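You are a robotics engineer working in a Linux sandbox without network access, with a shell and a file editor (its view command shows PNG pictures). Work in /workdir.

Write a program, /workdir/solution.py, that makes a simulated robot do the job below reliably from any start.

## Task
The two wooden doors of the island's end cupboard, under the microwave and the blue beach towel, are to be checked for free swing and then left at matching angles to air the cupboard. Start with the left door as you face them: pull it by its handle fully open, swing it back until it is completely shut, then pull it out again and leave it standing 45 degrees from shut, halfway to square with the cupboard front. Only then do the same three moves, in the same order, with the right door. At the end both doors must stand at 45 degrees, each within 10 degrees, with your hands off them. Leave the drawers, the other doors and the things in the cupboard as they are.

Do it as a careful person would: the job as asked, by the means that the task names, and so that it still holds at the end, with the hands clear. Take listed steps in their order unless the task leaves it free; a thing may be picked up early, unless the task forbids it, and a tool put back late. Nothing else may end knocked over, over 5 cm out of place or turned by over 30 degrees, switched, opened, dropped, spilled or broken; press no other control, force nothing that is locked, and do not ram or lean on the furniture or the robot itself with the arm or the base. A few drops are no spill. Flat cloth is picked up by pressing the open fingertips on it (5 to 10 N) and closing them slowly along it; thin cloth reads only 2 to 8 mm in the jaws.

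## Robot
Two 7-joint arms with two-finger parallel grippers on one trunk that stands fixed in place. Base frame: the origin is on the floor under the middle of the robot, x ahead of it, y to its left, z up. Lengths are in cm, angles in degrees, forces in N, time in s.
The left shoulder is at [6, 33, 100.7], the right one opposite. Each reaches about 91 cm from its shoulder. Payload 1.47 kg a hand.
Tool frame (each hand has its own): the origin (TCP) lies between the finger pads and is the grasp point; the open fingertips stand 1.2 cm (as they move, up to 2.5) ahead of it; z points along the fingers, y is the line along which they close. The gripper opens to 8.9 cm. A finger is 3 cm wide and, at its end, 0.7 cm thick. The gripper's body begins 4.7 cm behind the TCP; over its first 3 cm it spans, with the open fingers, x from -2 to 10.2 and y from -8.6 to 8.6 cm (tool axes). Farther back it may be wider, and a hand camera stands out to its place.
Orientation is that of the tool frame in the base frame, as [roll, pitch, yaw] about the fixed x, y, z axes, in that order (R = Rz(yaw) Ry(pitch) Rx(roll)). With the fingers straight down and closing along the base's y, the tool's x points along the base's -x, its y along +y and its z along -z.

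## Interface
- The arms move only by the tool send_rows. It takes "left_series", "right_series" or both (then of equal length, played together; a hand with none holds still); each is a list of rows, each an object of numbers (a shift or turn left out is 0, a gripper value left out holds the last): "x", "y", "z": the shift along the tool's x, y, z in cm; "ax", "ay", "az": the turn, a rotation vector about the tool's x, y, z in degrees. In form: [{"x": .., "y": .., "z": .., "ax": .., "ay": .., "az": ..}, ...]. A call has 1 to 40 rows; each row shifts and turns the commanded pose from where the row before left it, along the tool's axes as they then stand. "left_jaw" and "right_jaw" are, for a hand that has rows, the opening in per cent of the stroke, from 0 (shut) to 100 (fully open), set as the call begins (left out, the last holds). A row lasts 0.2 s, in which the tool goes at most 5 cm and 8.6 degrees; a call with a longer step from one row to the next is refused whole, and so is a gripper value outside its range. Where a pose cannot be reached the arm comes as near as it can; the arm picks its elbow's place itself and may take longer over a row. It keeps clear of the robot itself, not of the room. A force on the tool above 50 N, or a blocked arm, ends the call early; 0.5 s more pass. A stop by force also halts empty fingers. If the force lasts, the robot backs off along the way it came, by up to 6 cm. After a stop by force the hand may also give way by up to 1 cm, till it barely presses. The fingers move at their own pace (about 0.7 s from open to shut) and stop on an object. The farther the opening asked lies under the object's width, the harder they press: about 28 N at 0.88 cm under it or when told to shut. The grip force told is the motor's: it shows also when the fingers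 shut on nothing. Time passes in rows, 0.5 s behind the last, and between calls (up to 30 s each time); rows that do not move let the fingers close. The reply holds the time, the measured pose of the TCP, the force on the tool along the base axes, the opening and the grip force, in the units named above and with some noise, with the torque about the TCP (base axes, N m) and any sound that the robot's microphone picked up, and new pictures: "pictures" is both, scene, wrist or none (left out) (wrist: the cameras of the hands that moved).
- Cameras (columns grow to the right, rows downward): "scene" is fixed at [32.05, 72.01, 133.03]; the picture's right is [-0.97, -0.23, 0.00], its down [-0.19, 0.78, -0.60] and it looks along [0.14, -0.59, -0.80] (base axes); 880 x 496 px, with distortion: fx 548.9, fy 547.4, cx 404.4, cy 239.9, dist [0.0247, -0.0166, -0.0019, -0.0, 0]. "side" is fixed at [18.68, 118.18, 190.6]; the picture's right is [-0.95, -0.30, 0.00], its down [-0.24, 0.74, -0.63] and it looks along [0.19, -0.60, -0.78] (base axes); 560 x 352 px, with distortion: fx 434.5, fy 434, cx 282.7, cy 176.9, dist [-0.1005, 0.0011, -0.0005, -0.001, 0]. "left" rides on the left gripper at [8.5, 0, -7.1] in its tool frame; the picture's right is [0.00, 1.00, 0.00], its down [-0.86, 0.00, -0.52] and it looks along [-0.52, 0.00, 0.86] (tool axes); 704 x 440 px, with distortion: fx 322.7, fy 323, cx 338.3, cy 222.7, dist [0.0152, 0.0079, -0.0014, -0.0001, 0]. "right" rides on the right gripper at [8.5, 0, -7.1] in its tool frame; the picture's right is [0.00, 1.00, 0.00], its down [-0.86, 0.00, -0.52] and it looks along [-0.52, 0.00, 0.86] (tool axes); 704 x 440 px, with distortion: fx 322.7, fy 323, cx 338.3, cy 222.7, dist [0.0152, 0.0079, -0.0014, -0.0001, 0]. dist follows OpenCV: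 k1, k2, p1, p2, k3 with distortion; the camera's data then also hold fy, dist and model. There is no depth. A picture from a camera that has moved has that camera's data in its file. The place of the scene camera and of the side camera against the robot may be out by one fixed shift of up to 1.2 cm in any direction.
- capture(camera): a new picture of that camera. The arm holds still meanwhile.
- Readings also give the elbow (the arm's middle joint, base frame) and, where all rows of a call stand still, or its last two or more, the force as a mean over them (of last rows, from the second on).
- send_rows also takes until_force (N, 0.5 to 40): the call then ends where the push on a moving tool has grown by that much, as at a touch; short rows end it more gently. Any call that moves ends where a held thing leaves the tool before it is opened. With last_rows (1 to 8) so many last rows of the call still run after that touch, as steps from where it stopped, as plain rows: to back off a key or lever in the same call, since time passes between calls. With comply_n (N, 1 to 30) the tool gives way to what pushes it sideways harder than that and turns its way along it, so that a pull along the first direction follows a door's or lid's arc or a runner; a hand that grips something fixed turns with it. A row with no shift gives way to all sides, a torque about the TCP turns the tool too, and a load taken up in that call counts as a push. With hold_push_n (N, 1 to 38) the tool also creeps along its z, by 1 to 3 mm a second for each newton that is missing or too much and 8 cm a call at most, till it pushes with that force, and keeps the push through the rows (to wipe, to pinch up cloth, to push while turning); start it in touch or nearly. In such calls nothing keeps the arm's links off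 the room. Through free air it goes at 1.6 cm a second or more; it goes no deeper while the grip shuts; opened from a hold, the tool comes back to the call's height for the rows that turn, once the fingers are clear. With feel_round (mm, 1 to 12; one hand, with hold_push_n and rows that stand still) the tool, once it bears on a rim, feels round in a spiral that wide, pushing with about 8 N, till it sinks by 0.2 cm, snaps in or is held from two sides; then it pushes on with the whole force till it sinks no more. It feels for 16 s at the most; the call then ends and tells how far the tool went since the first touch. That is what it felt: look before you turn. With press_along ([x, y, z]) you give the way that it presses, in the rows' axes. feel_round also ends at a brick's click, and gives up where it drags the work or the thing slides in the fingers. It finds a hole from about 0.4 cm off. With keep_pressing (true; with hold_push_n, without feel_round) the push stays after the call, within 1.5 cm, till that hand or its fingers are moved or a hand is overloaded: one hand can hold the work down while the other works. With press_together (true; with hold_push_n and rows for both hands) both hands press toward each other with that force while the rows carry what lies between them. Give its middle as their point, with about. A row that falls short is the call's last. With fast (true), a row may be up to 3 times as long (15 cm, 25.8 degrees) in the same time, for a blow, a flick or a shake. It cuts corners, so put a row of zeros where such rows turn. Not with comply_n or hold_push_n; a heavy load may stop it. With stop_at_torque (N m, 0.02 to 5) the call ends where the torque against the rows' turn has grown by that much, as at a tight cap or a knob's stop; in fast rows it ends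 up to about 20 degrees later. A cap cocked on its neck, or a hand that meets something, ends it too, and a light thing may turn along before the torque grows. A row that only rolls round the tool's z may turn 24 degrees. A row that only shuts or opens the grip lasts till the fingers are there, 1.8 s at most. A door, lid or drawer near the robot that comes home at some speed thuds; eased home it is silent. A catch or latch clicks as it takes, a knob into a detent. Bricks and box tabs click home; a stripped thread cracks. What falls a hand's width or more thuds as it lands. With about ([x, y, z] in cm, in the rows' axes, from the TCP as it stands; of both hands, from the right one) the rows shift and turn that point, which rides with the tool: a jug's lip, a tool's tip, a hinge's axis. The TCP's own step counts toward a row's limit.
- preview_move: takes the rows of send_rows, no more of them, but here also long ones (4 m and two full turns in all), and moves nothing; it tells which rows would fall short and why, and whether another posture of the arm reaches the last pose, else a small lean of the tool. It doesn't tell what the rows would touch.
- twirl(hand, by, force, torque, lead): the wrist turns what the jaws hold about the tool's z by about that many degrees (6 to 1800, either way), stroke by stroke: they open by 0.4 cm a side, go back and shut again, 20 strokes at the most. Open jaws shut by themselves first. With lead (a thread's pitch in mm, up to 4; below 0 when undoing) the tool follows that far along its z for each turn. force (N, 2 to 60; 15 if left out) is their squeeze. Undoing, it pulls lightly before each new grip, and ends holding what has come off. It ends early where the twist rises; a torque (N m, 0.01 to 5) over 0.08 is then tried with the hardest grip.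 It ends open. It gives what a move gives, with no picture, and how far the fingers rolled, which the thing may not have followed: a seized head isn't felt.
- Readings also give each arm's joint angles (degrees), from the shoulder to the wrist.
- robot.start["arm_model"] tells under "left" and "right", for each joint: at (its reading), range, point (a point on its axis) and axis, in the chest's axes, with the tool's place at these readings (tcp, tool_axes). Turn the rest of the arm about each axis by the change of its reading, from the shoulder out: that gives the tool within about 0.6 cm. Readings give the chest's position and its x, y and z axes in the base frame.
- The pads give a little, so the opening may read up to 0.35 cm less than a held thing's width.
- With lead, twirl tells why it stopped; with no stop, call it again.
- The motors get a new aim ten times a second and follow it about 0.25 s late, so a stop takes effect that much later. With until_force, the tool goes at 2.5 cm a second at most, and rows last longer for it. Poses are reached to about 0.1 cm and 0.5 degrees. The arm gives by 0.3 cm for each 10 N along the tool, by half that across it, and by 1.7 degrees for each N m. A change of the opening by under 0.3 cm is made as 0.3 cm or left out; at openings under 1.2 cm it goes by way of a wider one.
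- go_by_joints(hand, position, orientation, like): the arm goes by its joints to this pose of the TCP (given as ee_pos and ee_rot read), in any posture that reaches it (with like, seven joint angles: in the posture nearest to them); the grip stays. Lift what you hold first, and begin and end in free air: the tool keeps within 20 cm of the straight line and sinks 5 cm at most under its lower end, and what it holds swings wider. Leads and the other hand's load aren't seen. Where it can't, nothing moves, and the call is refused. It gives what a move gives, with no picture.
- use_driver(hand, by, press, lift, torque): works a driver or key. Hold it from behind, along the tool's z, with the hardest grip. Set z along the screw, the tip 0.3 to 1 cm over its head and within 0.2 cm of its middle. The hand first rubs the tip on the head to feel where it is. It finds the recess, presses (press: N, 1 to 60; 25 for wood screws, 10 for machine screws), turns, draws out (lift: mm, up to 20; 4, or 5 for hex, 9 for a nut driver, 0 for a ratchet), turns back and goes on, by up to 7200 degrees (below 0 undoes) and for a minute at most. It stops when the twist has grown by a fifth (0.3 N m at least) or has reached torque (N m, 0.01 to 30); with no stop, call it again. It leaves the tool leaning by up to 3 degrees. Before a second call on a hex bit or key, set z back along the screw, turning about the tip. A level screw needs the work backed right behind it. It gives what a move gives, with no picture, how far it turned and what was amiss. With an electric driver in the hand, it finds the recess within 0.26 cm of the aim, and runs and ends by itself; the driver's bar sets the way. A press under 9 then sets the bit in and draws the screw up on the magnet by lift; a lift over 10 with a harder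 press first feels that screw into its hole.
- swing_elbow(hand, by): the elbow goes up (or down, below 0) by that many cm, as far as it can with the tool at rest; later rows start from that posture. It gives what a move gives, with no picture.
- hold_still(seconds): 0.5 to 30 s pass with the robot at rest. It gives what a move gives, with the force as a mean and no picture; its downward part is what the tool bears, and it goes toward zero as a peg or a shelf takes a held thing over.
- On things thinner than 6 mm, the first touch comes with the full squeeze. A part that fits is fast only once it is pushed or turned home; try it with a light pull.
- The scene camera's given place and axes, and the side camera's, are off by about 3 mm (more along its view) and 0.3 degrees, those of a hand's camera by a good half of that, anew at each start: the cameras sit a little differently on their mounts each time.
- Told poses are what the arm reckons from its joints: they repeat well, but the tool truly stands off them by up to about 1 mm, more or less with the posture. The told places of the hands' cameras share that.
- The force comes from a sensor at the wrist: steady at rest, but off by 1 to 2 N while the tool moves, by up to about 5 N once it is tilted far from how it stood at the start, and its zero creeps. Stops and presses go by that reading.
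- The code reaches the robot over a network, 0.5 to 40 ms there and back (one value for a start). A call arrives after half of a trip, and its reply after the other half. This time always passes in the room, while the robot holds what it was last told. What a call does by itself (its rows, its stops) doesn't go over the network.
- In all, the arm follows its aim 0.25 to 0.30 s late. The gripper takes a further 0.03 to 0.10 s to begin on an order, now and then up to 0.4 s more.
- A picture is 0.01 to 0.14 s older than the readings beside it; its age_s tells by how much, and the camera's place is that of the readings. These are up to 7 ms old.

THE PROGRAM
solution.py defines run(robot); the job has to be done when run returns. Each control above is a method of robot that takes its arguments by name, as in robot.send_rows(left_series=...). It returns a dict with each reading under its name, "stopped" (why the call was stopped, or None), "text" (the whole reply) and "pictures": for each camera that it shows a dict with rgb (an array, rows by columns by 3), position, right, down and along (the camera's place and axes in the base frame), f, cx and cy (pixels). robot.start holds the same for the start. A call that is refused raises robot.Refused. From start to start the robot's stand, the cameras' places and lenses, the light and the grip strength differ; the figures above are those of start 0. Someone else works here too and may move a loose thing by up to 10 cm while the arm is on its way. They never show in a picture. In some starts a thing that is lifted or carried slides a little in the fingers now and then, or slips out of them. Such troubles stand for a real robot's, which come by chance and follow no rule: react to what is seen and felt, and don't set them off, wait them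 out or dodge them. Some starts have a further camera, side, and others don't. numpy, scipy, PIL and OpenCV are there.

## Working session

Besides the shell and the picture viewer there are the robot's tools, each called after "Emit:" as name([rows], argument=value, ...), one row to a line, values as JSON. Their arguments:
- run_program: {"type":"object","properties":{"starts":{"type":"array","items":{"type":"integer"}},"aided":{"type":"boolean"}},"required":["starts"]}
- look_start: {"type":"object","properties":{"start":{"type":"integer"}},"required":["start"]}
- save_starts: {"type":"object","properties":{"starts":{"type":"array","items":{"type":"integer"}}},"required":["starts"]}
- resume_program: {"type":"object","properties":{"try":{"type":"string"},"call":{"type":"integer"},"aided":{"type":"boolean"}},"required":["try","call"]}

Start 0 reads:
clock: 0.0
left_ee_pos: [41.5, 20.62, 71.63]
left_ee_rot: [-180.0, 0.0, 180.0]
left_wrist_force: [0.0, 0.0, 0.0]
left_wrist_torque: [0.0, 0.0, 0.0]
left_finger_gap: 8.87
left_finger_force: 0.1
left_joint angles: [-16.4, 20.2, 30.0, 146.3, -32.5, 18.7, -136.8]
left_elbow: [20.5, 34.5, 126.59]
right_ee_pos: [56.08, -17.95, 74.81]
right_ee_rot: [-180.0, 0.0, -180.0]
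right_wrist_force: [0.0, 0.0, 0.0]
right_wrist_torque: [0.0, 0.0, 0.0]
right_finger_gap: 8.87
right_finger_force: 0.0
right_joint angles: [-19.2, 37.1, 37.6, 114.3, -34.7, 40.1, -139.8]
right_elbow: [26.92, -36.91, 121.59]
chest position: [-0.01, -0.02, 100.7]
chest axes: [[1.0, -0.0002, 0.0], [0.0002, 1.0, 0.0], [0.0, 0.0, 1.0]]
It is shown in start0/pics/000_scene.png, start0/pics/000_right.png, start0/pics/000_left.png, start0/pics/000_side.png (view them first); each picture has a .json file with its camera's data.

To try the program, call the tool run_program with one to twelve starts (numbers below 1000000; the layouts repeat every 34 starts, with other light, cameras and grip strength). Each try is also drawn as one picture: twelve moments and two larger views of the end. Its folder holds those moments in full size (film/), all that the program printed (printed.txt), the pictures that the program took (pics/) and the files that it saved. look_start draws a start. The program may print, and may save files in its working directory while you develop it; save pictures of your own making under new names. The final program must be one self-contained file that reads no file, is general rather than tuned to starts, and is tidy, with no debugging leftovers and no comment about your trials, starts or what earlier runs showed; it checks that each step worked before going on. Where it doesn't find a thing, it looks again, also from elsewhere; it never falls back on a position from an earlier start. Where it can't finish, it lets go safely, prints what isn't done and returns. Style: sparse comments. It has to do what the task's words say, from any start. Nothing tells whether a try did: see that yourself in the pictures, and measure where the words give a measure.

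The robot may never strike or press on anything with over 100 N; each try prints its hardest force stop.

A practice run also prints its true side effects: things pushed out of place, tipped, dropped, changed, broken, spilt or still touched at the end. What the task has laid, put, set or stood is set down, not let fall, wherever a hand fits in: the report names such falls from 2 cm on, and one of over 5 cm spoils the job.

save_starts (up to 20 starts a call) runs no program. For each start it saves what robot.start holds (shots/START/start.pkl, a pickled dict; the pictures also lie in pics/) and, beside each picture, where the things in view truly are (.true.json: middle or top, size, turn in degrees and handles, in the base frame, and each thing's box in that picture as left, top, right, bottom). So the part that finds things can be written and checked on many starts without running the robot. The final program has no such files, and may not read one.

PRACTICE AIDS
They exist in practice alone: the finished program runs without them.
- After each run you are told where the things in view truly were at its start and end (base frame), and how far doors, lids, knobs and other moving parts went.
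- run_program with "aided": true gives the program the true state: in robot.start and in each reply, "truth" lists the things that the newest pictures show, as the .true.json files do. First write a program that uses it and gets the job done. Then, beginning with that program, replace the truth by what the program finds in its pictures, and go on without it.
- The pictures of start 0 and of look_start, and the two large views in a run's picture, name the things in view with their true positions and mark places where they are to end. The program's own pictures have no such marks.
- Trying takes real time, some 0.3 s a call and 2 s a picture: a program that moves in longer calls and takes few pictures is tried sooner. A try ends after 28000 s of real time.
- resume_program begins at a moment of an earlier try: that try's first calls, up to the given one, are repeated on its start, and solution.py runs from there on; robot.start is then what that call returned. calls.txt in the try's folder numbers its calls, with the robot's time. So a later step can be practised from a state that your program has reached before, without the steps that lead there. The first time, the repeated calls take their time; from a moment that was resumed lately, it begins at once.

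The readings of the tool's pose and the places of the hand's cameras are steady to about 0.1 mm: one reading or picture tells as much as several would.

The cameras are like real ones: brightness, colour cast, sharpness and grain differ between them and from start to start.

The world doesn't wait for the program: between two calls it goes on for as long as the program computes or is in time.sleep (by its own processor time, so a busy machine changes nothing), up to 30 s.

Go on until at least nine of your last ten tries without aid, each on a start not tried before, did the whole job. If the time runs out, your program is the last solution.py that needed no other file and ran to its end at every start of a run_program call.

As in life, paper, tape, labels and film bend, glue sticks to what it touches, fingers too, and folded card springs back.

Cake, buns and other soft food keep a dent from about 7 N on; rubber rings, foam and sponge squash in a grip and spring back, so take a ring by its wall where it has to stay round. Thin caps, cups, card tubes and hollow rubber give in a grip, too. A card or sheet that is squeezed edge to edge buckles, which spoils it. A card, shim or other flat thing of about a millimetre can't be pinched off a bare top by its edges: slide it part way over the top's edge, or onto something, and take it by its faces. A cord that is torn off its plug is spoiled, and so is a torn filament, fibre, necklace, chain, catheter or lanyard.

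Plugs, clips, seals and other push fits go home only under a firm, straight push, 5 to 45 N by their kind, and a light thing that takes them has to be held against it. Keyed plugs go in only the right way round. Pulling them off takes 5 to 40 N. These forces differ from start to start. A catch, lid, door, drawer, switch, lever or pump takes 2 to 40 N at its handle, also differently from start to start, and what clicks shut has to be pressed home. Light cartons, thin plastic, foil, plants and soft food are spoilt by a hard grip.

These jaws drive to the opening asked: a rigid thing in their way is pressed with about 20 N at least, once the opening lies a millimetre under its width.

```bash
cd /workdir; ls -laR . | head -50; for f in start0/pics/*.json; do echo $f; cat $f; echo; done; nproc; python3 -c "import cv2, scipy, numpy; print(cv2.__version__, scipy.__version__, numpy.__version__)"
```

```text
.:
total 16
drwxr-xr-x  4 agent agent 4096 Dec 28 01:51 .
drwxr-xr-x 22 root  root  4096 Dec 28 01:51 ..
drwxr-xr-x  2 agent agent 4096 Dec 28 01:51 pics
drwxr-xr-x  3 agent agent 4096 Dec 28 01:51 start0

./pics:
total 8
drwxr-xr-x 2 agent agent 4096 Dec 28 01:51 .
drwxr-xr-x 4 agent agent 4096 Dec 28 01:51 ..

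./start0:
total 12
drwxr-xr-x 3 agent agent 4096 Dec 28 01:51 .
drwxr-xr-x 4 agent agent 4096 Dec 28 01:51 ..
drwxr-xr-x 2 agent agent 4096 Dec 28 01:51 pics

./start0/pics:
total 1700
drwxr-xr-x 2 agent agent   4096 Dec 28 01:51 .
drwxr-xr-x 3 agent agent   4096 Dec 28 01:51 ..
-rw-r--r-- 1 agent agent    268 Jan  1  1970 000_left.json
-rw-r--r-- 1 agent agent 382759 Jan  1  1970 000_left.png
-rw-r--r-- 1 agent agent    271 Jan  1  1970 000_right.json
-rw-r--r-- 1 agent agent 392628 Jan  1  1970 000_right.png
-rw-r--r-- 1 agent agent    273 Jan  1  1970 000_scene.json
-rw-r--r-- 1 agent agent 619965 Jan  1  1970 000_scene.png
-rw-r--r-- 1 agent agent    275 Jan  1  1970 000_side.json
-rw-r--r-- 1 agent agent 315203 Jan  1  1970 000_side.png
start0/pics/000_left.json
{"position": [32.99, 20.67, 78.65], "right": [-0.0011, 1.0, 0.0016], "down": [0.8562, 0.0, 0.5167], "along": [0.5167, 0.0019, -0.8562], "f": 322.7, "cx": 338.3, "cy": 222.7, "fy": 323.0, "dist": [0.0152, 0.0079, -0.0014, -0.0001, 0], "model": "radial", "age_s": 0.025}
start0/pics/000_right.json
{"position": [47.64, -17.99, 81.81], "right": [0.0001, 1.0, 0.0012], "down": [0.8563, -0.0006, 0.5166], "along": [0.5166, 0.001, -0.8563], "f": 322.7, "cx": 338.3, "cy": 222.7, "fy": 323.0, "dist": [0.0152, 0.0079, -0.0014, -0.0001, 0], "model": "radial", "age_s": 0.031}
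start0/pics/000_scene.json
{"position": [32.05, 72.01, 133.03], "right": [-0.9724, -0.2332, 0.0], "down": [-0.1862, 0.7762, -0.6023], "along": [0.1405, -0.5857, -0.7982], "f": 548.9, "cx": 404.4, "cy": 239.9, "fy": 547.4, "dist": [0.0247, -0.0166, -0.0019, -0.0, 0], "model": "radial", "age_s": 0.08}
start0/pics/000_side.json
{"position": [18.68, 118.18, 190.6], "right": [-0.9529, -0.3034, 0.0], "down": [-0.2359, 0.7411, -0.6286], "along": [0.1907, -0.599, -0.7777], "f": 434.5, "cx": 282.7, "cy": 176.9, "fy": 434.0, "dist": [-0.1005, 0.0011, -0.0005, -0.001, 0], "model": "radial", "age_s": 0.051}
2
4.12.0 1.16.1 2.3.5
```

View /workdir/start0/pics/000_scene.png

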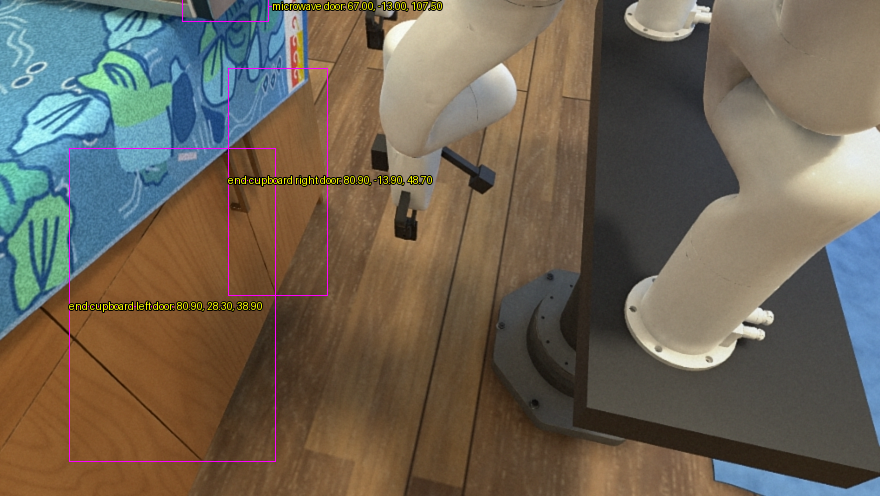

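View /workdir/start0/pics/000_side.png

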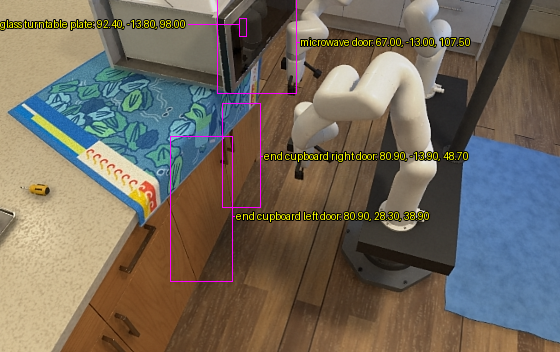

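View /workdir/start0/pics/000_left.png

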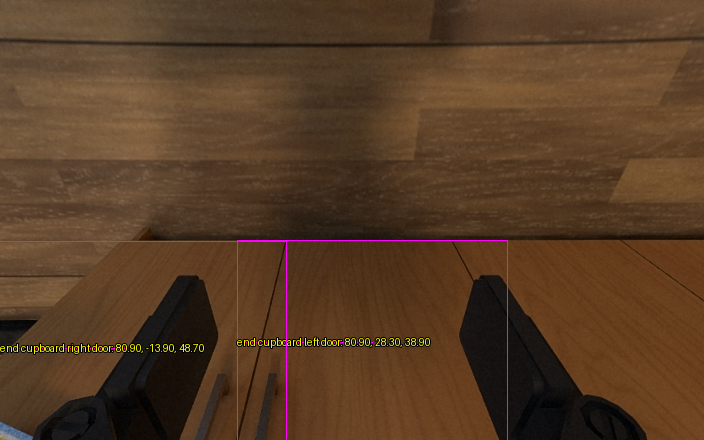

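View /workdir/start0/pics/000_right.png

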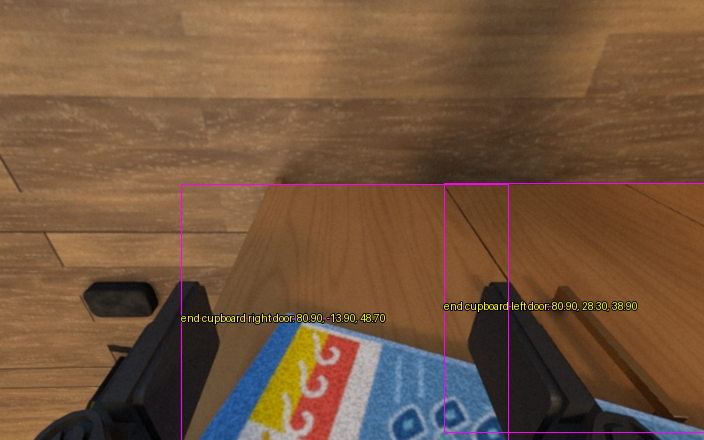

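Emit:
save_starts(starts=[0,1,2,3,4,5,6,7,8,9,10,11,12,13,14,15,16,17,18,19])

```text
shots/0: start.pkl, pics/000_scene.true.json, pics/000_right.true.json, pics/000_left.true.json, pics/000_side.true.json
shots/1: start.pkl, pics/000_scene.true.json, pics/000_right.true.json, pics/000_left.true.json, pics/000_side.true.json
shots/2: start.pkl, pics/000_scene.true.json, pics/000_right.true.json, pics/000_left.true.json, pics/000_side.true.json
shots/3: start.pkl, pics/000_scene.true.json, pics/000_right.true.json, pics/000_left.true.json, pics/000_side.true.json
shots/4: start.pkl, pics/000_scene.true.json, pics/000_right.true.json, pics/000_left.true.json, pics/000_side.true.json
shots/5: start.pkl, pics/000_scene.true.json, pics/000_right.true.json, pics/000_left.true.json, pics/000_side.true.json
shots/6: start.pkl, pics/000_scene.true.json, pics/000_right.true.json, pics/000_left.true.json, pics/000_side.true.json
shots/7: start.pkl, pics/000_scene.true.json, pics/000_right.true.json, pics/000_left.true.json, pics/000_side.true.json
shots/8: start.pkl, pics/000_scene.true.json, pics/000_right.true.json, pics/000_left.true.json, pics/000_side.true.json
shots/9: start.pkl, pics/000_scene.true.json, pics/000_right.true.json, pics/000_left.true.json, pics/000_side.true.json
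shots/10: start.pkl, pics/000_scene.true.json, pics/000_right.true.json, pics/000_left.true.json, pics/000_side.true.json
shots/11: start.pkl, pics/000_scene.true.json, pics/000_right.true.json, pics/000_left.true.json, pics/000_side.true.json
shots/12: start.pkl, pics/000_scene.true.json, pics/000_right.true.json, pics/000_left.true.json, pics/000_side.true.json
shots/13: start.pkl, pics/000_scene.true.json, pics/000_right.true.json, pics/000_left.true.json, pics/000_side.true.json
shots/14: start.pkl, pics/000_scene.true.json, pics/000_right.true.json, pics/000_left.true.json, pics/000_side.true.json
shots/15: start.pkl, pics/000_scene.true.json, pics/000_right.true.json, pics/000_left.true.json, pics/000_side.true.json
shots/16: start.pkl, pics/000_scene.true.json, pics/000_right.true.json, pics/000_left.true.json, pics/000_side.true.json
shots/17: start.pkl, pics/000_scene.true.json, pics/000_right.true.json, pics/000_left.true.json, pics/000_side.true.json
shots/18: start.pkl, pics/000_scene.true.json, pics/000_right.true.json, pics/000_left.true.json, pics/000_side.true.json
shots/19: start.pkl, pics/000_scene.true.json, pics/000_right.true.json, pics/000_left.true.json, pics/000_side.true.json
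```

Emit:
look_start(start=1)

```text
clock: 0.0
left_ee_pos: [57.56, 30.18, 74.65]
left_ee_rot: [180.0, 0.1, -180.0]
left_wrist_force: [0.0, 0.0, 0.0]
left_wrist_torque: [0.0, 0.0, 0.0]
left_finger_gap: 8.88
left_finger_force: 0.0
left_joint angles: [-45.8, 44.8, 52.3, 114.4, -50.1, 46.6, -143.9]
left_elbow: [25.0, 46.52, 119.21]
right_ee_pos: [54.9, -16.14, 74.38]
right_ee_rot: [179.9, 0.0, 179.8]
right_wrist_force: [0.0, 0.0, 0.0]
right_wrist_torque: [0.0, 0.0, 0.0]
right_finger_gap: 8.88
right_finger_force: 0.1
right_joint angles: [-15.6, 36.1, 35.6, 115.9, -33.4, 38.3, -138.1]
right_elbow: [26.81, -35.61, 121.9]
chest position: [0.0, 0.0, 100.69]
chest axes: [[1.0, -0.0002, 0.0], [0.0002, 1.0, 0.0], [0.0, 0.0, 1.0]]
pictures: runs/002_start1/pics/000_scene.png, runs/002_start1/pics/000_right.png, runs/002_start1/pics/000_left.png, runs/002_start1/pics/000_side.png
```

```bash
cd /workdir; cat shots/0/pics/000_scene.true.json; echo; cat shots/0/pics/000_side.true.json; echo; cat shots/0/pics/000_left.true.json; echo; python3 -c "
import pickle
s=pickle.load(open('shots/0/start.pkl','rb'))
for k,v in s.items():
    if k=='pictures':
        for c,p in v.items(): print(c,{a:(b if a!='rgb' else b.shape) for a,b in p.items()})
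    else: print(k,repr(v))
"
```

```text
{"time_s": 0.0, "things": [{"name": "end cupboard left door", "centre": [80.9, 28.3, 38.9], "handles": [[77.0, 10.9, 57.7]], "moves": "turns", "axis": [0.0, 0.0, -1.0], "pivot": [80.1, 49.3, 0.0], "now": 0.0, "shut_open": [0.0, 100.0], "box": [69, 148, 275, 461]}, {"name": "end cupboard right door", "centre": [80.9, -13.9, 48.7], "handles": [[77.0, 3.5, 57.7]], "moves": "turns", "axis": [0.0, 0.0, 1.0], "pivot": [80.1, -34.6, 0.0], "now": 0.0, "shut_open": [0.0, 100.0], "box": [228, 68, 327, 295]}, {"name": "microwave door", "centre": [67.0, -13.0, 107.5], "handles": [[63.4, -40.0, 108.4]], "moves": "turns", "axis": [0.0, 0.01, -1.0], "pivot": [70.2, 13.6, 93.7], "now": 6.0, "shut_open": [0.0, 100.0], "box": [182, -32, 268, 21]}, {"name": "glass turntable plate", "centre": [92.4, -13.8, 98.0], "size": [33.6, 33.6, 1.7], "yaw": -90.0, "tilt": 0, "foot_top_z": [97.0, 98.9]}]}
{"time_s": 0.0, "things": [{"name": "end cupboard left door", "centre": [80.9, 28.3, 38.9], "handles": [[77.0, 10.9, 57.7]], "moves": "turns", "axis": [0.0, 0.0, -1.0], "pivot": [80.1, 49.3, 0.0], "now": 0.0, "shut_open": [0.0, 100.0], "box": [170, 136, 232, 281]}, {"name": "end cupboard right door", "centre": [80.9, -13.9, 48.7], "handles": [[77.0, 3.5, 57.7]], "moves": "turns", "axis": [0.0, 0.0, 1.0], "pivot": [80.1, -34.6, 0.0], "now": 0.0, "shut_open": [0.0, 100.0], "box": [222, 103, 260, 207]}, {"name": "microwave door", "centre": [67.0, -13.0, 107.5], "handles": [[63.4, -40.0, 108.4]], "moves": "turns", "axis": [0.0, 0.01, -1.0], "pivot": [70.2, 13.6, 93.7], "now": 6.0, "shut_open": [0.0, 100.0], "box": [217, -9, 296, 93]}, {"name": "glass turntable plate", "centre": [92.4, -13.8, 98.0], "size": [33.6, 33.6, 1.7], "yaw": -90.0, "tilt": 0, "foot_top_z":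 [97.0, 98.9], "box": [239, 18, 246, 36]}]}
{"time_s": 0.0, "things": [{"name": "end cupboard left door", "centre": [80.9, 28.3, 38.9], "handles": [[77.0, 10.9, 57.7]], "moves": "turns", "axis": [0.0, 0.0, -1.0], "pivot": [80.1, 49.3, 0.0], "now": 0.0, "shut_open": [0.0, 100.0], "box": [237, 240, 507, 449]}, {"name": "end cupboard right door", "centre": [80.9, -13.9, 48.7], "handles": [[77.0, 3.5, 57.7]], "moves": "turns", "axis": [0.0, 0.0, 1.0], "pivot": [80.1, -34.6, 0.0], "now": 0.0, "shut_open": [0.0, 100.0], "box": [-34, 241, 286, 456]}, {"name": "microwave door", "centre": [67.0, -13.0, 107.5], "handles": [[63.4, -40.0, 108.4]], "moves": "turns", "axis": [0.0, 0.01, -1.0], "pivot": [70.2, 13.6, 93.7], "now": 6.0, "shut_open": [0.0, 100.0]}, {"name": "glass turntable plate", "centre": [92.4, -13.8, 98.0], "size": [33.6, 33.6, 1.7], "yaw": -90.0, "tilt": 0, "foot_top_z": [97.0, 98.9]}]}
stopped None
text 'clock: 0.0\nleft_ee_pos: [41.5, 20.62, 71.63]\nleft_ee_rot: [-180.0, 0.0, 180.0]\nleft_wrist_force: [0.0, 0.0, 0.0]\nleft_wrist_torque: [0.0, 0.0, 0.0]\nleft_finger_gap: 8.87\nleft_finger_force: 0.1\nleft_joint angles: [-16.4, 20.2, 30.0, 146.3, -32.5, 18.7, -136.8]\nleft_elbow: [20.5, 34.5, 126.59]\nright_ee_pos: [56.08, -17.95, 74.81]\nright_ee_rot: [-180.0, 0.0, -180.0]\nright_wrist_force: [0.0, 0.0, 0.0]\nright_wrist_torque: [0.0, 0.0, 0.0]\nright_finger_gap: 8.87\nright_finger_force: 0.0\nright_joint angles: [-19.2, 37.1, 37.6, 114.3, -34.7, 40.1, -139.8]\nright_elbow: [26.92, -36.91, 121.59]\nchest position: [-0.01, -0.02, 100.7]\nchest axes: [[1.0, -0.0002, 0.0], [0.0002, 1.0, 0.0], [0.0, 0.0, 1.0]]'
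clock 0.0
left_ee_pos [41.5, 20.62, 71.63]
left_ee_rot [-180.0, 0.0, 180.0]
left_wrist_force [0.0, 0.0, 0.0]
left_wrist_torque [0.0, 0.0, 0.0]
left_finger_gap 8.87
left_finger_force 0.1
left_joint angles [-16.4, 20.2, 30.0, 146.3, -32.5, 18.7, -136.8]
left_elbow [20.5, 34.5, 126.59]
right_ee_pos [56.08, -17.95, 74.81]
right_ee_rot [-180.0, 0.0, -180.0]
right_wrist_force [0.0, 0.0, 0.0]
right_wrist_torque [0.0, 0.0, 0.0]
right_finger_gap 8.87
right_finger_force 0.0
right_joint angles [-19.2, 37.1, 37.6, 114.3, -34.7, 40.1, -139.8]
right_elbow [26.92, -36.91, 121.59]
chest position [-0.01, -0.02, 100.7]
chest axes [[1.0, -0.0002, 0.0], [0.0002, 1.0, 0.0], [0.0, 0.0, 1.0]]
scene {'position': array([ 32.05,  72.01, 133.03]), 'right': array([-0.9724, -0.2332,  0.    ]), 'down': array([-0.1862,  0.7762, -0.6023]), 'along': array([ 0.1405, -0.5857, -0.7982]), 'f': 548.9, 'cx': 404.4, 'cy': 239.9, 'fy': 547.4, 'dist': array([ 0.0247, -0.0166, -0.0019, -0.    ,  0.    ]), 'model': 'radial', 'age_s': 0.08, 'rgb': (496, 880, 3)}
right {'position': array([ 47.64, -17.99,  81.81]), 'right': array([1.0e-04, 1.0e+00, 1.2e-03]), 'down': array([ 8.563e-01, -6.000e-04,  5.166e-01]), 'along': array([ 0.5166,  0.001 , -0.8563]), 'f': 322.7, 'cx': 338.3, 'cy': 222.7, 'fy': 323.0, 'dist': array([ 0.0152,  0.0079, -0.0014, -0.0001,  0.    ]), 'model': 'radial', 'age_s': 0.031, 'rgb': (440, 704, 3)}
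left {'position': array([32.99, 20.67, 78.65]), 'right': array([-0.0011,  1.    ,  0.0016]), 'down': array([0.8562, 0.    , 0.5167]), 'along': array([ 0.5167,  0.0019, -0.8562]), 'f': 322.7, 'cx': 338.3, 'cy': 222.7, 'fy': 323.0, 'dist': array([ 0.0152,  0.0079, -0.0014, -0.0001,  0.    ]), 'model': 'radial', 'age_s': 0.025, 'rgb': (440, 704, 3)}
side {'position': array([ 18.68, 118.18, 190.6 ]), 'right': array([-0.9529, -0.3034,  0.    ]), 'down': array([-0.2359,  0.7411, -0.6286]), 'along': array([ 0.1907, -0.599 , -0.7777]), 'f': 434.5, 'cx': 282.7, 'cy': 176.9, 'fy': 434.0, 'dist': array([-0.1005,  0.0011, -0.0005, -0.001 ,  0.    ]), 'model': 'radial', 'age_s': 0.051, 'rgb': (352, 560, 3)}
arm_model {'left': {'at': [-16.4, 20.2, 29.98, 146.35, -32.55, 18.73, -136.77], 'range': [[-175.0, 175.0], [-116.0, 118.0], [-175.0, 175.0], [-3.0, 181.0], [-175.0, 175.0], [-95.0, 178.0], [-175.0, 175.0]], 'point': [[6.0, 33.0, 0.0], [6.0, 33.0, 0.0], [15.71, 35.86, 27.5], [20.54, 34.54, 25.93], [35.94, 25.83, -4.4], [35.94, 25.83, -4.4], [41.48, 20.63, -14.1]], 'axis': [[0.0, 0.0, -1.0], [-0.2823, 0.9593, 0.0], [-0.3312, -0.0975, -0.9385], [0.2054, 0.9633, -0.1725], [-0.2346, 0.2196, 0.947], [0.6844, 0.7292, 0.0004], [-0.0004, -0.0002, 1.0]], 'slides': [False, False, False, False, False, False, False], 'tcp': [41.49, 20.63, -29.08], 'tool_axes': [[-1.0, -0.0008, -0.0004], [-0.0008, 1.0, 0.0001], [0.0004, 0.0002, -1.0]]}, 'right': {'at': [-19.22, 37.08, 37.55, 114.35, -34.75, 40.15, -139.76], 'range': [[-175.0, 175.0], [-116.0, 118.0], [-175.0, 175.0], [-3.0, 181.0], [-175.0, 175.0], [-95.0, 178.0], [-175.0, 175.0]], 'point': [[6.0, -33.0, 0.0], [6.0, -33.0, 0.0], [22.68, -38.82, 23.37], [26.87, -36.89, 20.86], [50.3, -22.85, -1.21], [50.3, -22.85, -1.21], [56.1, -17.95, -10.91]],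 'axis': [[0.0, 0.0, 1.0], [0.3293, 0.9442, 0.0], [0.5694, -0.1985, 0.7978], [-0.1981, 0.9087, 0.3675], [0.4922, 0.4164, -0.7644], [-0.6459, 0.7635, 0.0001], [-0.0001, 0.0, -1.0]], 'slides': [False, False, False, False, False, False, False], 'tcp': [56.1, -17.95, -25.89], 'tool_axes': [[-1.0, 0.0001, 0.0001], [0.0001, 1.0, 0.0], [-0.0001, 0.0, -1.0]]}}
```

Emit:
save_starts(starts=[20,21,22,23,24,25,26,27,28,29,30,31,32,33])

```text
shots/20: start.pkl, pics/000_scene.true.json, pics/000_right.true.json, pics/000_left.true.json, pics/000_side.true.json
shots/21: start.pkl, pics/000_scene.true.json, pics/000_right.true.json, pics/000_left.true.json, pics/000_side.true.json
shots/22: start.pkl, pics/000_scene.true.json, pics/000_right.true.json, pics/000_left.true.json, pics/000_side.true.json
shots/23: start.pkl, pics/000_scene.true.json, pics/000_right.true.json, pics/000_left.true.json, pics/000_side.true.json
shots/24: start.pkl, pics/000_scene.true.json, pics/000_right.true.json, pics/000_left.true.json, pics/000_side.true.json
shots/25: start.pkl, pics/000_scene.true.json, pics/000_right.true.json, pics/000_left.true.json, pics/000_side.true.json
shots/26: start.pkl, pics/000_scene.true.json, pics/000_right.true.json, pics/000_left.true.json, pics/000_side.true.json
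shots/27: start.pkl, pics/000_scene.true.json, pics/000_right.true.json, pics/000_left.true.json, pics/000_side.true.json
shots/28: start.pkl, pics/000_scene.true.json, pics/000_right.true.json, pics/000_left.true.json, pics/000_side.true.json
shots/29: start.pkl, pics/000_scene.true.json, pics/000_right.true.json, pics/000_left.true.json, pics/000_side.true.json
shots/30: start.pkl, pics/000_scene.true.json, pics/000_right.true.json, pics/000_left.true.json, pics/000_side.true.json
shots/31: start.pkl, pics/000_scene.true.json, pics/000_right.true.json, pics/000_left.true.json, pics/000_side.true.json
shots/32: start.pkl, pics/000_scene.true.json, pics/000_right.true.json, pics/000_left.true.json, pics/000_side.true.json
shots/33: start.pkl, pics/000_scene.true.json, pics/000_right.true.json, pics/000_left.true.json, pics/000_side.true.json
```

```bash
cd /workdir; cat > summ.py <<'E'
import pickle, json, glob, numpy as np
for i in range(34):
    s=pickle.load(open(f'shots/{i}/start.pkl','rb'))
    th={}
    for f in glob.glob(f'shots/{i}/pics/*.true.json'):
        for t in json.load(open(f))['things']: th[t['name']]=t
    L=th['end cupboard left door']; R=th['end cupboard right door']; M=th.get('microwave door',{})
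    d=np.array(L['pivot'])-np.array(R['pivot'])
    print(i,'Lp',L['pivot'][:2],'Lh',L['handles'][0],L['now'],L['shut_open'],'Rp',R['pivot'][:2],'Rh',R['handles'][0],R['now'],'yaw %.1f'%np.degrees(np.arctan2(-d[0],d[1])),'w %.1f'%np.linalg.norm(d),'MW',M.get('now'),M.get('handles'))
    print('     ',s['left_ee_pos'],s['right_ee_pos'],s['chest position'],list(s['pictures']),[k for k in th if 'door' not in k], s['pictures']['scene']['position'])
E
python3 summ.py
```

```text
0 Lp [80.1, 49.3] Lh [77.0, 10.9, 57.7] 0.0 [0.0, 100.0] Rp [80.1, -34.6] Rh [77.0, 3.5, 57.7] 0.0 yaw -0.0 w 83.9 MW 6.0 [[63.4, -40.0, 108.4]]
      [41.5, 20.62, 71.63] [56.08, -17.95, 74.81] [-0.01, -0.02, 100.7] ['scene', 'right', 'left', 'side'] ['glass turntable plate'] [ 32.05  72.01 133.03]
1 Lp [75.1, 44.3] Lh [72.0, 5.9, 57.7] 0.0 [0.0, 100.0] Rp [75.1, -39.6] Rh [72.0, -1.5, 57.7] 0.0 yaw -0.0 w 83.9 MW 6.0 [[58.4, -45.0, 108.4]]
      [57.56, 30.18, 74.65] [54.9, -16.14, 74.38] [0.0, 0.0, 100.69] ['scene', 'right', 'left', 'side'] ['end left drawer', 'turntable drive', 'glass turntable plate', 'beach towel', 'stop key', 'ten seconds key', 'number seven key'] [ 24.17  90.79 105.92]
2 Lp [80.1, 44.3] Lh [77.0, 5.9, 57.7] 0.0 [0.0, 100.0] Rp [80.1, -39.6] Rh [77.0, -1.5, 57.7] 0.0 yaw -0.0 w 83.9 MW 6.0 [[63.4, -45.0, 108.4]]
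      [56.32, 34.59, 76.88] [43.76, -15.12, 71.31] [0.01, -0.0, 100.71] ['scene', 'right', 'left', 'side'] ['end left drawer'] [  5.22  76.19 112.89]
3 Lp [80.1, 49.3] Lh [77.0, 10.9, 57.7] 0.0 [0.0, 100.0] Rp [80.1, -34.6] Rh [77.0, 3.5, 57.7] 0.0 yaw -0.0 w 83.9 MW 6.0 [[63.4, -40.0, 108.4]]
      [33.13, 20.79, 81.59] [44.43, -13.03, 76.08] [0.02, 0.01, 100.7] ['scene', 'right', 'left', 'side'] [] [ 29.36  79.06 126.  ]
4 Lp [75.1, 44.3] Lh [72.0, 5.9, 57.7] 0.0 [0.0, 100.0] Rp [75.1, -39.6] Rh [72.0, -1.5, 57.7] 0.0 yaw -0.0 w 83.9 MW 6.0 [[58.4, -45.0, 108.4]]
      [58.16, 26.92, 80.69] [50.7, -20.1, 72.12] [0.0, -0.01, 100.69] ['scene', 'right', 'left', 'side'] ['end left drawer', 'beach towel', 'glass turntable plate'] [  4.14  57.9  132.55]
5 Lp [75.1, 39.3] Lh [72.0, 0.9, 57.7] 0.0 [0.0, 100.0] Rp [75.1, -44.6] Rh [72.0, -6.5, 57.7] 0.0 yaw -0.0 w 83.9 MW 6.0 [[58.4, -50.0, 108.4]]
      [35.66, 59.86, 74.11] [46.46, -24.01, 72.21] [0.01, -0.01, 100.7] ['scene', 'right', 'left', 'side'] ['stop key'] [ 39.97  93.62 108.2 ]
6 Lp [80.1, 49.3] Lh [77.0, 10.9, 57.7] 0.0 [0.0, 100.0] Rp [80.1, -34.6] Rh [77.0, 3.5, 57.7] 0.0 yaw -0.0 w 83.9 MW 6.0 [[63.4, -40.0, 108.4]]
      [57.92, 27.8, 75.07] [45.59, -7.94, 74.62] [0.02, -0.01, 100.7] ['scene', 'right', 'left', 'side'] ['end left drawer', 'beach towel'] [ 44.01 -44.4  134.58]
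7 Lp [75.1, 44.3] Lh [72.0, 6.0, 57.7] 0.0 [0.0, 100.0] Rp [75.1, -39.6] Rh [72.0, -1.4, 57.7] 0.0 yaw -0.0 w 83.9 MW 6.0 [[58.4, -45.0, 108.4]]
      [35.12, 17.29, 79.26] [35.99, -15.58, 80.04] [-0.0, -0.01, 100.7] ['scene', 'right', 'left', 'side'] [] [ -8.09 147.02 146.31]
8 Lp [75.1, 39.3] Lh [72.0, 0.9, 57.7] 0.0 [0.0, 100.0] Rp [75.1, -44.6] Rh [72.0, -6.5, 57.7] 0.0 yaw -0.0 w 83.9 MW 6.0 [[58.4, -50.0, 108.4]]
      [44.82, 23.02, 73.63] [50.08, -22.21, 79.49] [-0.0, 0.02, 100.71] ['scene', 'right', 'left', 'side'] ['stop key', 'turntable drive', 'ten seconds key', 'glass turntable plate', 'number seven key', 'number four key', 'number zero key', 'number one key', 'number eight key', 'start key', 'number five key', 'slow defrost key'] [ 40.94 -68.75 124.38]
9 Lp [80.1, 49.3] Lh [77.0, 10.9, 57.7] 0.0 [0.0, 100.0] Rp [80.1, -34.6] Rh [77.0, 3.5, 57.7] 0.0 yaw -0.0 w 83.9 MW 6.0 [[63.4, -40.0, 108.4]]
      [31.52, 23.25, 76.64] [54.65, -14.01, 80.61] [0.01, 0.0, 100.68] ['scene', 'right', 'left', 'side'] ['glass turntable plate'] [ 52.13  83.57 124.18]
10 Lp [75.1, 44.3] Lh [72.0, 5.9, 57.7] 0.0 [0.0, 100.0] Rp [75.1, -39.6] Rh [72.0, -1.5, 57.7] 0.0 yaw -0.0 w 83.9 MW 6.0 [[58.4, -45.0, 108.4]]
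      [52.63, 23.0, 74.49] [50.57, -17.89, 79.91] [0.0, -0.0, 100.7] ['scene', 'right', 'left', 'side'] ['stop key', 'ten seconds key', 'turntable drive', 'glass turntable plate', 'number seven key', 'end left drawer', 'number four key', 'number zero key', 'number one key', 'number eight key', 'start key', 'beach towel'] [ 31.59  88.84 111.7 ]
11 Lp [80.1, 44.3] Lh [77.0, 5.9, 57.7] 0.0 [0.0, 100.0] Rp [80.1, -39.6] Rh [77.0, -1.5, 57.7] 0.0 yaw -0.0 w 83.9 MW 6.0 [[63.4, -45.0, 108.4]]
      [44.58, 25.71, 71.14] [42.39, -18.45, 73.93] [0.01, -0.0, 100.69] ['scene', 'right', 'left', 'side'] [] [ 39.41 -45.42 138.85]
12 Lp [80.1, 49.3] Lh [77.0, 11.0, 57.7] 0.0 [0.0, 100.0] Rp [80.1, -34.6] Rh [77.0, 3.6, 57.7] 0.0 yaw -0.0 w 83.9 MW 6.0 [[63.4, -40.0, 108.4]]
      [31.09, 64.25, 74.8] [48.66, -14.15, 72.07] [-0.01, -0.0, 100.68] ['scene', 'right', 'left', 'side'] [] [ 36.1   86.08 125.78]
13 Lp [75.1, 44.3] Lh [72.0, 5.9, 57.7] 0.0 [0.0, 100.0] Rp [75.1, -39.6] Rh [72.0, -1.5, 57.7] 0.0 yaw -0.0 w 83.9 MW 6.0 [[58.4, -45.0, 108.4]]
      [59.19, 24.7, 77.4] [43.86, -14.85, 72.89] [-0.0, 0.0, 100.7] ['scene', 'right', 'left', 'side'] ['end left drawer', 'beach towel'] [ 26.6  -87.41 147.09]
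14 Lp [75.1, 39.3] Lh [72.0, 0.9, 57.7] 0.0 [0.0, 100.0] Rp [75.1, -44.6] Rh [72.0, -6.5, 57.7] 0.0 yaw -0.0 w 83.9 MW 6.0 [[58.4, -50.0, 108.4]]
      [35.79, 59.83, 70.69] [55.52, -19.71, 78.8] [0.01, -0.0, 100.71] ['scene', 'right', 'left', 'side'] ['glass turntable plate', 'beach towel'] [ 33.01 -68.13 107.38]
15 Lp [80.1, 49.3] Lh [77.0, 11.0, 57.7] 0.0 [0.0, 100.0] Rp [80.1, -34.6] Rh [77.0, 3.6, 57.7] 0.0 yaw -0.0 w 83.9 MW 6.0 [[63.4, -40.0, 108.4]]
      [33.22, 20.75, 80.37] [44.45, -12.8, 70.79] [0.01, 0.01, 100.72] ['scene', 'right', 'left', 'side'] [] [ 41.39  68.92 136.93]
16 Lp [75.1, 44.3] Lh [72.0, 5.9, 57.7] 0.0 [0.0, 100.0] Rp [75.1, -39.6] Rh [72.0, -1.5, 57.7] 0.0 yaw -0.0 w 83.9 MW 6.0 [[58.4, -45.0, 108.4]]
      [53.53, 32.11, 74.13] [51.72, -12.16, 75.18] [0.01, 0.01, 100.71] ['scene', 'right', 'left', 'side'] ['glass turntable plate', 'beach towel'] [ 42.74 -61.61 125.14]
17 Lp [80.1, 44.3] Lh [77.0, 5.9, 57.7] 0.0 [0.0, 100.0] Rp [80.1, -39.6] Rh [77.0, -1.5, 57.7] 0.0 yaw -0.0 w 83.9 MW 6.0 [[63.4, -45.0, 108.4]]
      [59.85, 28.75, 81.7] [51.32, -16.48, 71.42] [0.01, 0.02, 100.71] ['scene', 'right', 'left', 'side'] ['end left drawer', 'beach towel'] [ 17.12  74.29 122.93]
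18 Lp [75.1, 44.3] Lh [72.0, 5.9, 57.7] 0.0 [0.0, 100.0] Rp [75.1, -39.6] Rh [72.0, -1.5, 57.7] 0.0 yaw -0.0 w 83.9 MW 6.0 [[58.4, -45.0, 108.4]]
      [52.9, 27.27, 78.61] [44.5, -12.51, 73.06] [-0.01, 0.01, 100.71] ['scene', 'right', 'left', 'side'] ['end left drawer', 'beach towel'] [  1.76  80.88 107.45]
19 Lp [80.1, 44.3] Lh [77.0, 5.9, 57.7] 0.0 [0.0, 100.0] Rp [80.1, -39.6] Rh [77.0, -1.5, 57.7] 0.0 yaw -0.0 w 83.9 MW 6.0 [[63.4, -45.0, 108.4]]
      [58.04, 30.92, 81.72] [42.73, -17.66, 72.16] [-0.0, 0.01, 100.69] ['scene', 'right', 'left', 'side'] ['end left drawer'] [  3.12  72.07 116.13]
20 Lp [80.1, 44.3] Lh [77.0, 5.9, 57.7] 0.0 [0.0, 100.0] Rp [80.1, -39.6] Rh [77.0, -1.5, 57.7] 0.0 yaw -0.0 w 83.9 MW 6.0 [[63.4, -45.0, 108.4]]
      [56.64, 34.53, 77.04] [51.05, -16.47, 71.17] [-0.01, -0.0, 100.69] ['scene', 'right', 'left', 'side'] ['end left drawer'] [ 12.79  70.08 124.83]
21 Lp [75.1, 39.3] Lh [72.0, 0.9, 57.7] 0.0 [0.0, 100.0] Rp [75.1, -44.6] Rh [72.0, -6.5, 57.7] 0.0 yaw -0.0 w 83.9 MW 6.0 [[58.4, -50.0, 108.4]]
      [35.73, 59.82, 74.62] [50.22, -20.59, 73.38] [0.01, 0.0, 100.68] ['scene', 'right', 'left', 'side'] ['turntable drive', 'glass turntable plate'] [ -3.2   80.83 105.02]
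22 Lp [80.1, 44.3] Lh [77.0, 5.9, 57.7] 0.0 [0.0, 100.0] Rp [80.1, -39.6] Rh [77.0, -1.5, 57.7] 0.0 yaw -0.0 w 83.9 MW 6.0 [[63.4, -45.0, 108.4]]
      [60.34, 23.26, 81.68] [61.96, -14.95, 78.84] [0.01, -0.02, 100.71] ['scene', 'right', 'left', 'side'] ['turntable drive', 'glass turntable plate', 'beach towel', 'end left drawer', 'microwave'] [ 11.31  76.26 117.34]
23 Lp [80.1, 44.3] Lh [77.0, 5.9, 57.7] 0.0 [0.0, 100.0] Rp [80.1, -39.6] Rh [77.0, -1.5, 57.7] 0.0 yaw -0.0 w 83.9 MW 6.0 [[63.4, -45.0, 108.4]]
      [59.07, 24.87, 79.45] [60.15, -22.15, 78.61] [0.0, -0.01, 100.7] ['scene', 'right', 'left', 'side'] ['end left drawer', 'beach towel', 'microwave'] [  9.39  68.26 124.53]
24 Lp [80.1, 44.3] Lh [77.0, 5.9, 57.7] 0.0 [0.0, 100.0] Rp [80.1, -39.6] Rh [77.0, -1.5, 57.7] 0.0 yaw -0.0 w 83.9 MW 6.0 [[63.4, -45.0, 108.4]]
      [41.5, 20.61, 73.88] [49.49, -22.11, 74.67] [0.01, -0.02, 100.69] ['scene', 'right', 'left', 'side'] [] [ 27.96  84.14 116.  ]
25 Lp [80.1, 44.3] Lh [77.0, 6.0, 57.7] 0.0 [0.0, 100.0] Rp [80.1, -39.6] Rh [77.0, -1.4, 57.7] 0.0 yaw -0.0 w 83.9 MW 6.0 [[63.4, -45.0, 108.4]]
      [33.49, 62.17, 71.55] [52.69, -19.24, 75.51] [-0.0, -0.01, 100.7] ['scene', 'right', 'left', 'side'] [] [ 40.82  93.35 112.89]
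26 Lp [80.1, 44.3] Lh [77.0, 5.9, 57.7] 0.0 [0.0, 100.0] Rp [80.1, -39.6] Rh [77.0, -1.5, 57.7] 0.0 yaw -0.0 w 83.9 MW 6.0 [[63.4, -45.0, 108.4]]
      [34.38, 18.71, 81.43] [43.22, -16.52, 71.52] [-0.0, 0.0, 100.72] ['scene', 'right', 'left', 'side'] [] [ 22.72 -66.29 113.64]
27 Lp [80.1, 44.3] Lh [77.0, 6.0, 57.7] 0.0 [0.0, 100.0] Rp [80.1, -39.6] Rh [77.0, -1.4, 57.7] 0.0 yaw -0.0 w 83.9 MW 6.0 [[63.4, -45.0, 108.4]]
      [57.97, 31.58, 77.95] [54.19, -22.26, 74.57] [0.01, -0.01, 100.71] ['scene', 'right', 'left', 'side'] ['end left drawer', 'turntable drive', 'glass turntable plate'] [  6.9  -36.86 133.45]
28 Lp [80.1, 44.3] Lh [77.0, 5.9, 57.7] 0.0 [0.0, 100.0] Rp [80.1, -39.6] Rh [77.0, -1.5, 57.7] 0.0 yaw -0.0 w 83.9 MW 6.0 [[63.4, -45.0, 108.4]]
      [33.95, 19.49, 79.53] [55.35, -15.55, 75.76] [-0.0, 0.0, 100.7] ['scene', 'right', 'left', 'side'] ['glass turntable plate'] [ 32.52  85.51 165.33]
29 Lp [80.1, 44.3] Lh [77.0, 5.9, 57.7] 0.0 [0.0, 100.0] Rp [80.1, -39.6] Rh [77.0, -1.5, 57.7] 0.0 yaw -0.0 w 83.9 MW 6.0 [[63.4, -45.0, 108.4]]
      [33.78, 19.98, 79.96] [58.43, -16.66, 80.14] [-0.0, 0.01, 100.69] ['scene', 'right', 'left', 'side'] ['turntable drive', 'glass turntable plate', 'beach towel'] [ 28.93  85.51 114.47]
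30 Lp [80.1, 44.3] Lh [77.0, 5.9, 57.7] 0.0 [0.0, 100.0] Rp [80.1, -39.6] Rh [77.0, -1.5, 57.7] 0.0 yaw -0.0 w 83.9 MW 6.0 [[63.4, -45.0, 108.4]]
      [45.53, 27.16, 73.45] [47.82, -21.58, 72.86] [-0.01, -0.0, 100.69] ['scene', 'right', 'left', 'side'] [] [ 10.35 103.3  142.46]
31 Lp [80.1, 44.3] Lh [77.0, 5.9, 57.7] 0.0 [0.0, 100.0] Rp [80.1, -39.6] Rh [77.0, -1.5, 57.7] 0.0 yaw -0.0 w 83.9 MW 6.0 [[63.4, -45.0, 108.4]]
      [55.99, 35.51, 78.97] [43.87, -14.61, 73.04] [-0.0, -0.01, 100.7] ['scene', 'right', 'left', 'side'] ['end left drawer'] [  4.55  52.04 133.73]
32 Lp [80.1, 44.3] Lh [77.0, 5.9, 57.7] 0.0 [0.0, 100.0] Rp [80.1, -39.6] Rh [77.0, -1.5, 57.7] 0.0 yaw -0.0 w 83.9 MW 6.0 [[63.4, -45.0, 108.4]]
      [54.03, 23.36, 78.8] [54.26, -21.14, 77.65] [0.01, -0.01, 100.7] ['scene', 'right', 'left', 'side'] ['stop key', 'ten seconds key', 'number seven key', 'number four key', 'number zero key', 'start key', 'number eight key', 'number one key', 'turntable drive', 'number five key', 'one minute key', 'glass turntable plate'] [  6.66  79.69 109.31]
33 Lp [80.1, 44.3] Lh [77.0, 5.9, 57.7] 0.0 [0.0, 100.0] Rp [80.1, -39.6] Rh [77.0, -1.5, 57.7] 0.0 yaw -0.0 w 83.9 MW 6.0 [[63.4, -45.0, 108.4]]
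      [57.93, 33.06, 77.96] [48.84, -21.16, 81.22] [0.01, 0.02, 100.69] ['scene', 'right', 'left', 'side'] ['stop key', 'ten seconds key', 'number seven key', 'number four key', 'number zero key', 'number one key', 'end left drawer', 'number eight key', 'start key', 'number five key', 'slow defrost key', 'one minute key'] [ 14.45  78.38 116.77]
```

```bash
cd /workdir; cat > mont.py <<'E'
import pickle, sys, numpy as np, cv2
cam=sys.argv[1]; ids=[int(a) for a in sys.argv[3:]]
ims=[]
for i in ids:
    s=pickle.load(open(f'shots/{i}/start.pkl','rb'))
    if cam not in s['pictures']: continue
    im=cv2.resize(s['pictures'][cam]['rgb'][:,:,::-1].copy(),(528,300),interpolation=cv2.INTER_AREA)
    cv2.putText(im,str(i),(5,20),0,0.7,(0,255,255),2); ims.append(im)
while len(ims)%3: ims.append(np.zeros_like(ims[0]))
cv2.imwrite(sys.argv[2],np.vstack([np.hstack(ims[k:k+3]) for k in range(0,len(ims),3)]))
E
mkdir -p view; python3 mont.py scene view/m_scene.png 1 2 3 4 5 6 7 8 9 10 11 12; python3 mont.py side view/m_side.png 1 2 3 4 5 6 7 8 9 10 11 12
```

```text
(no output)
```

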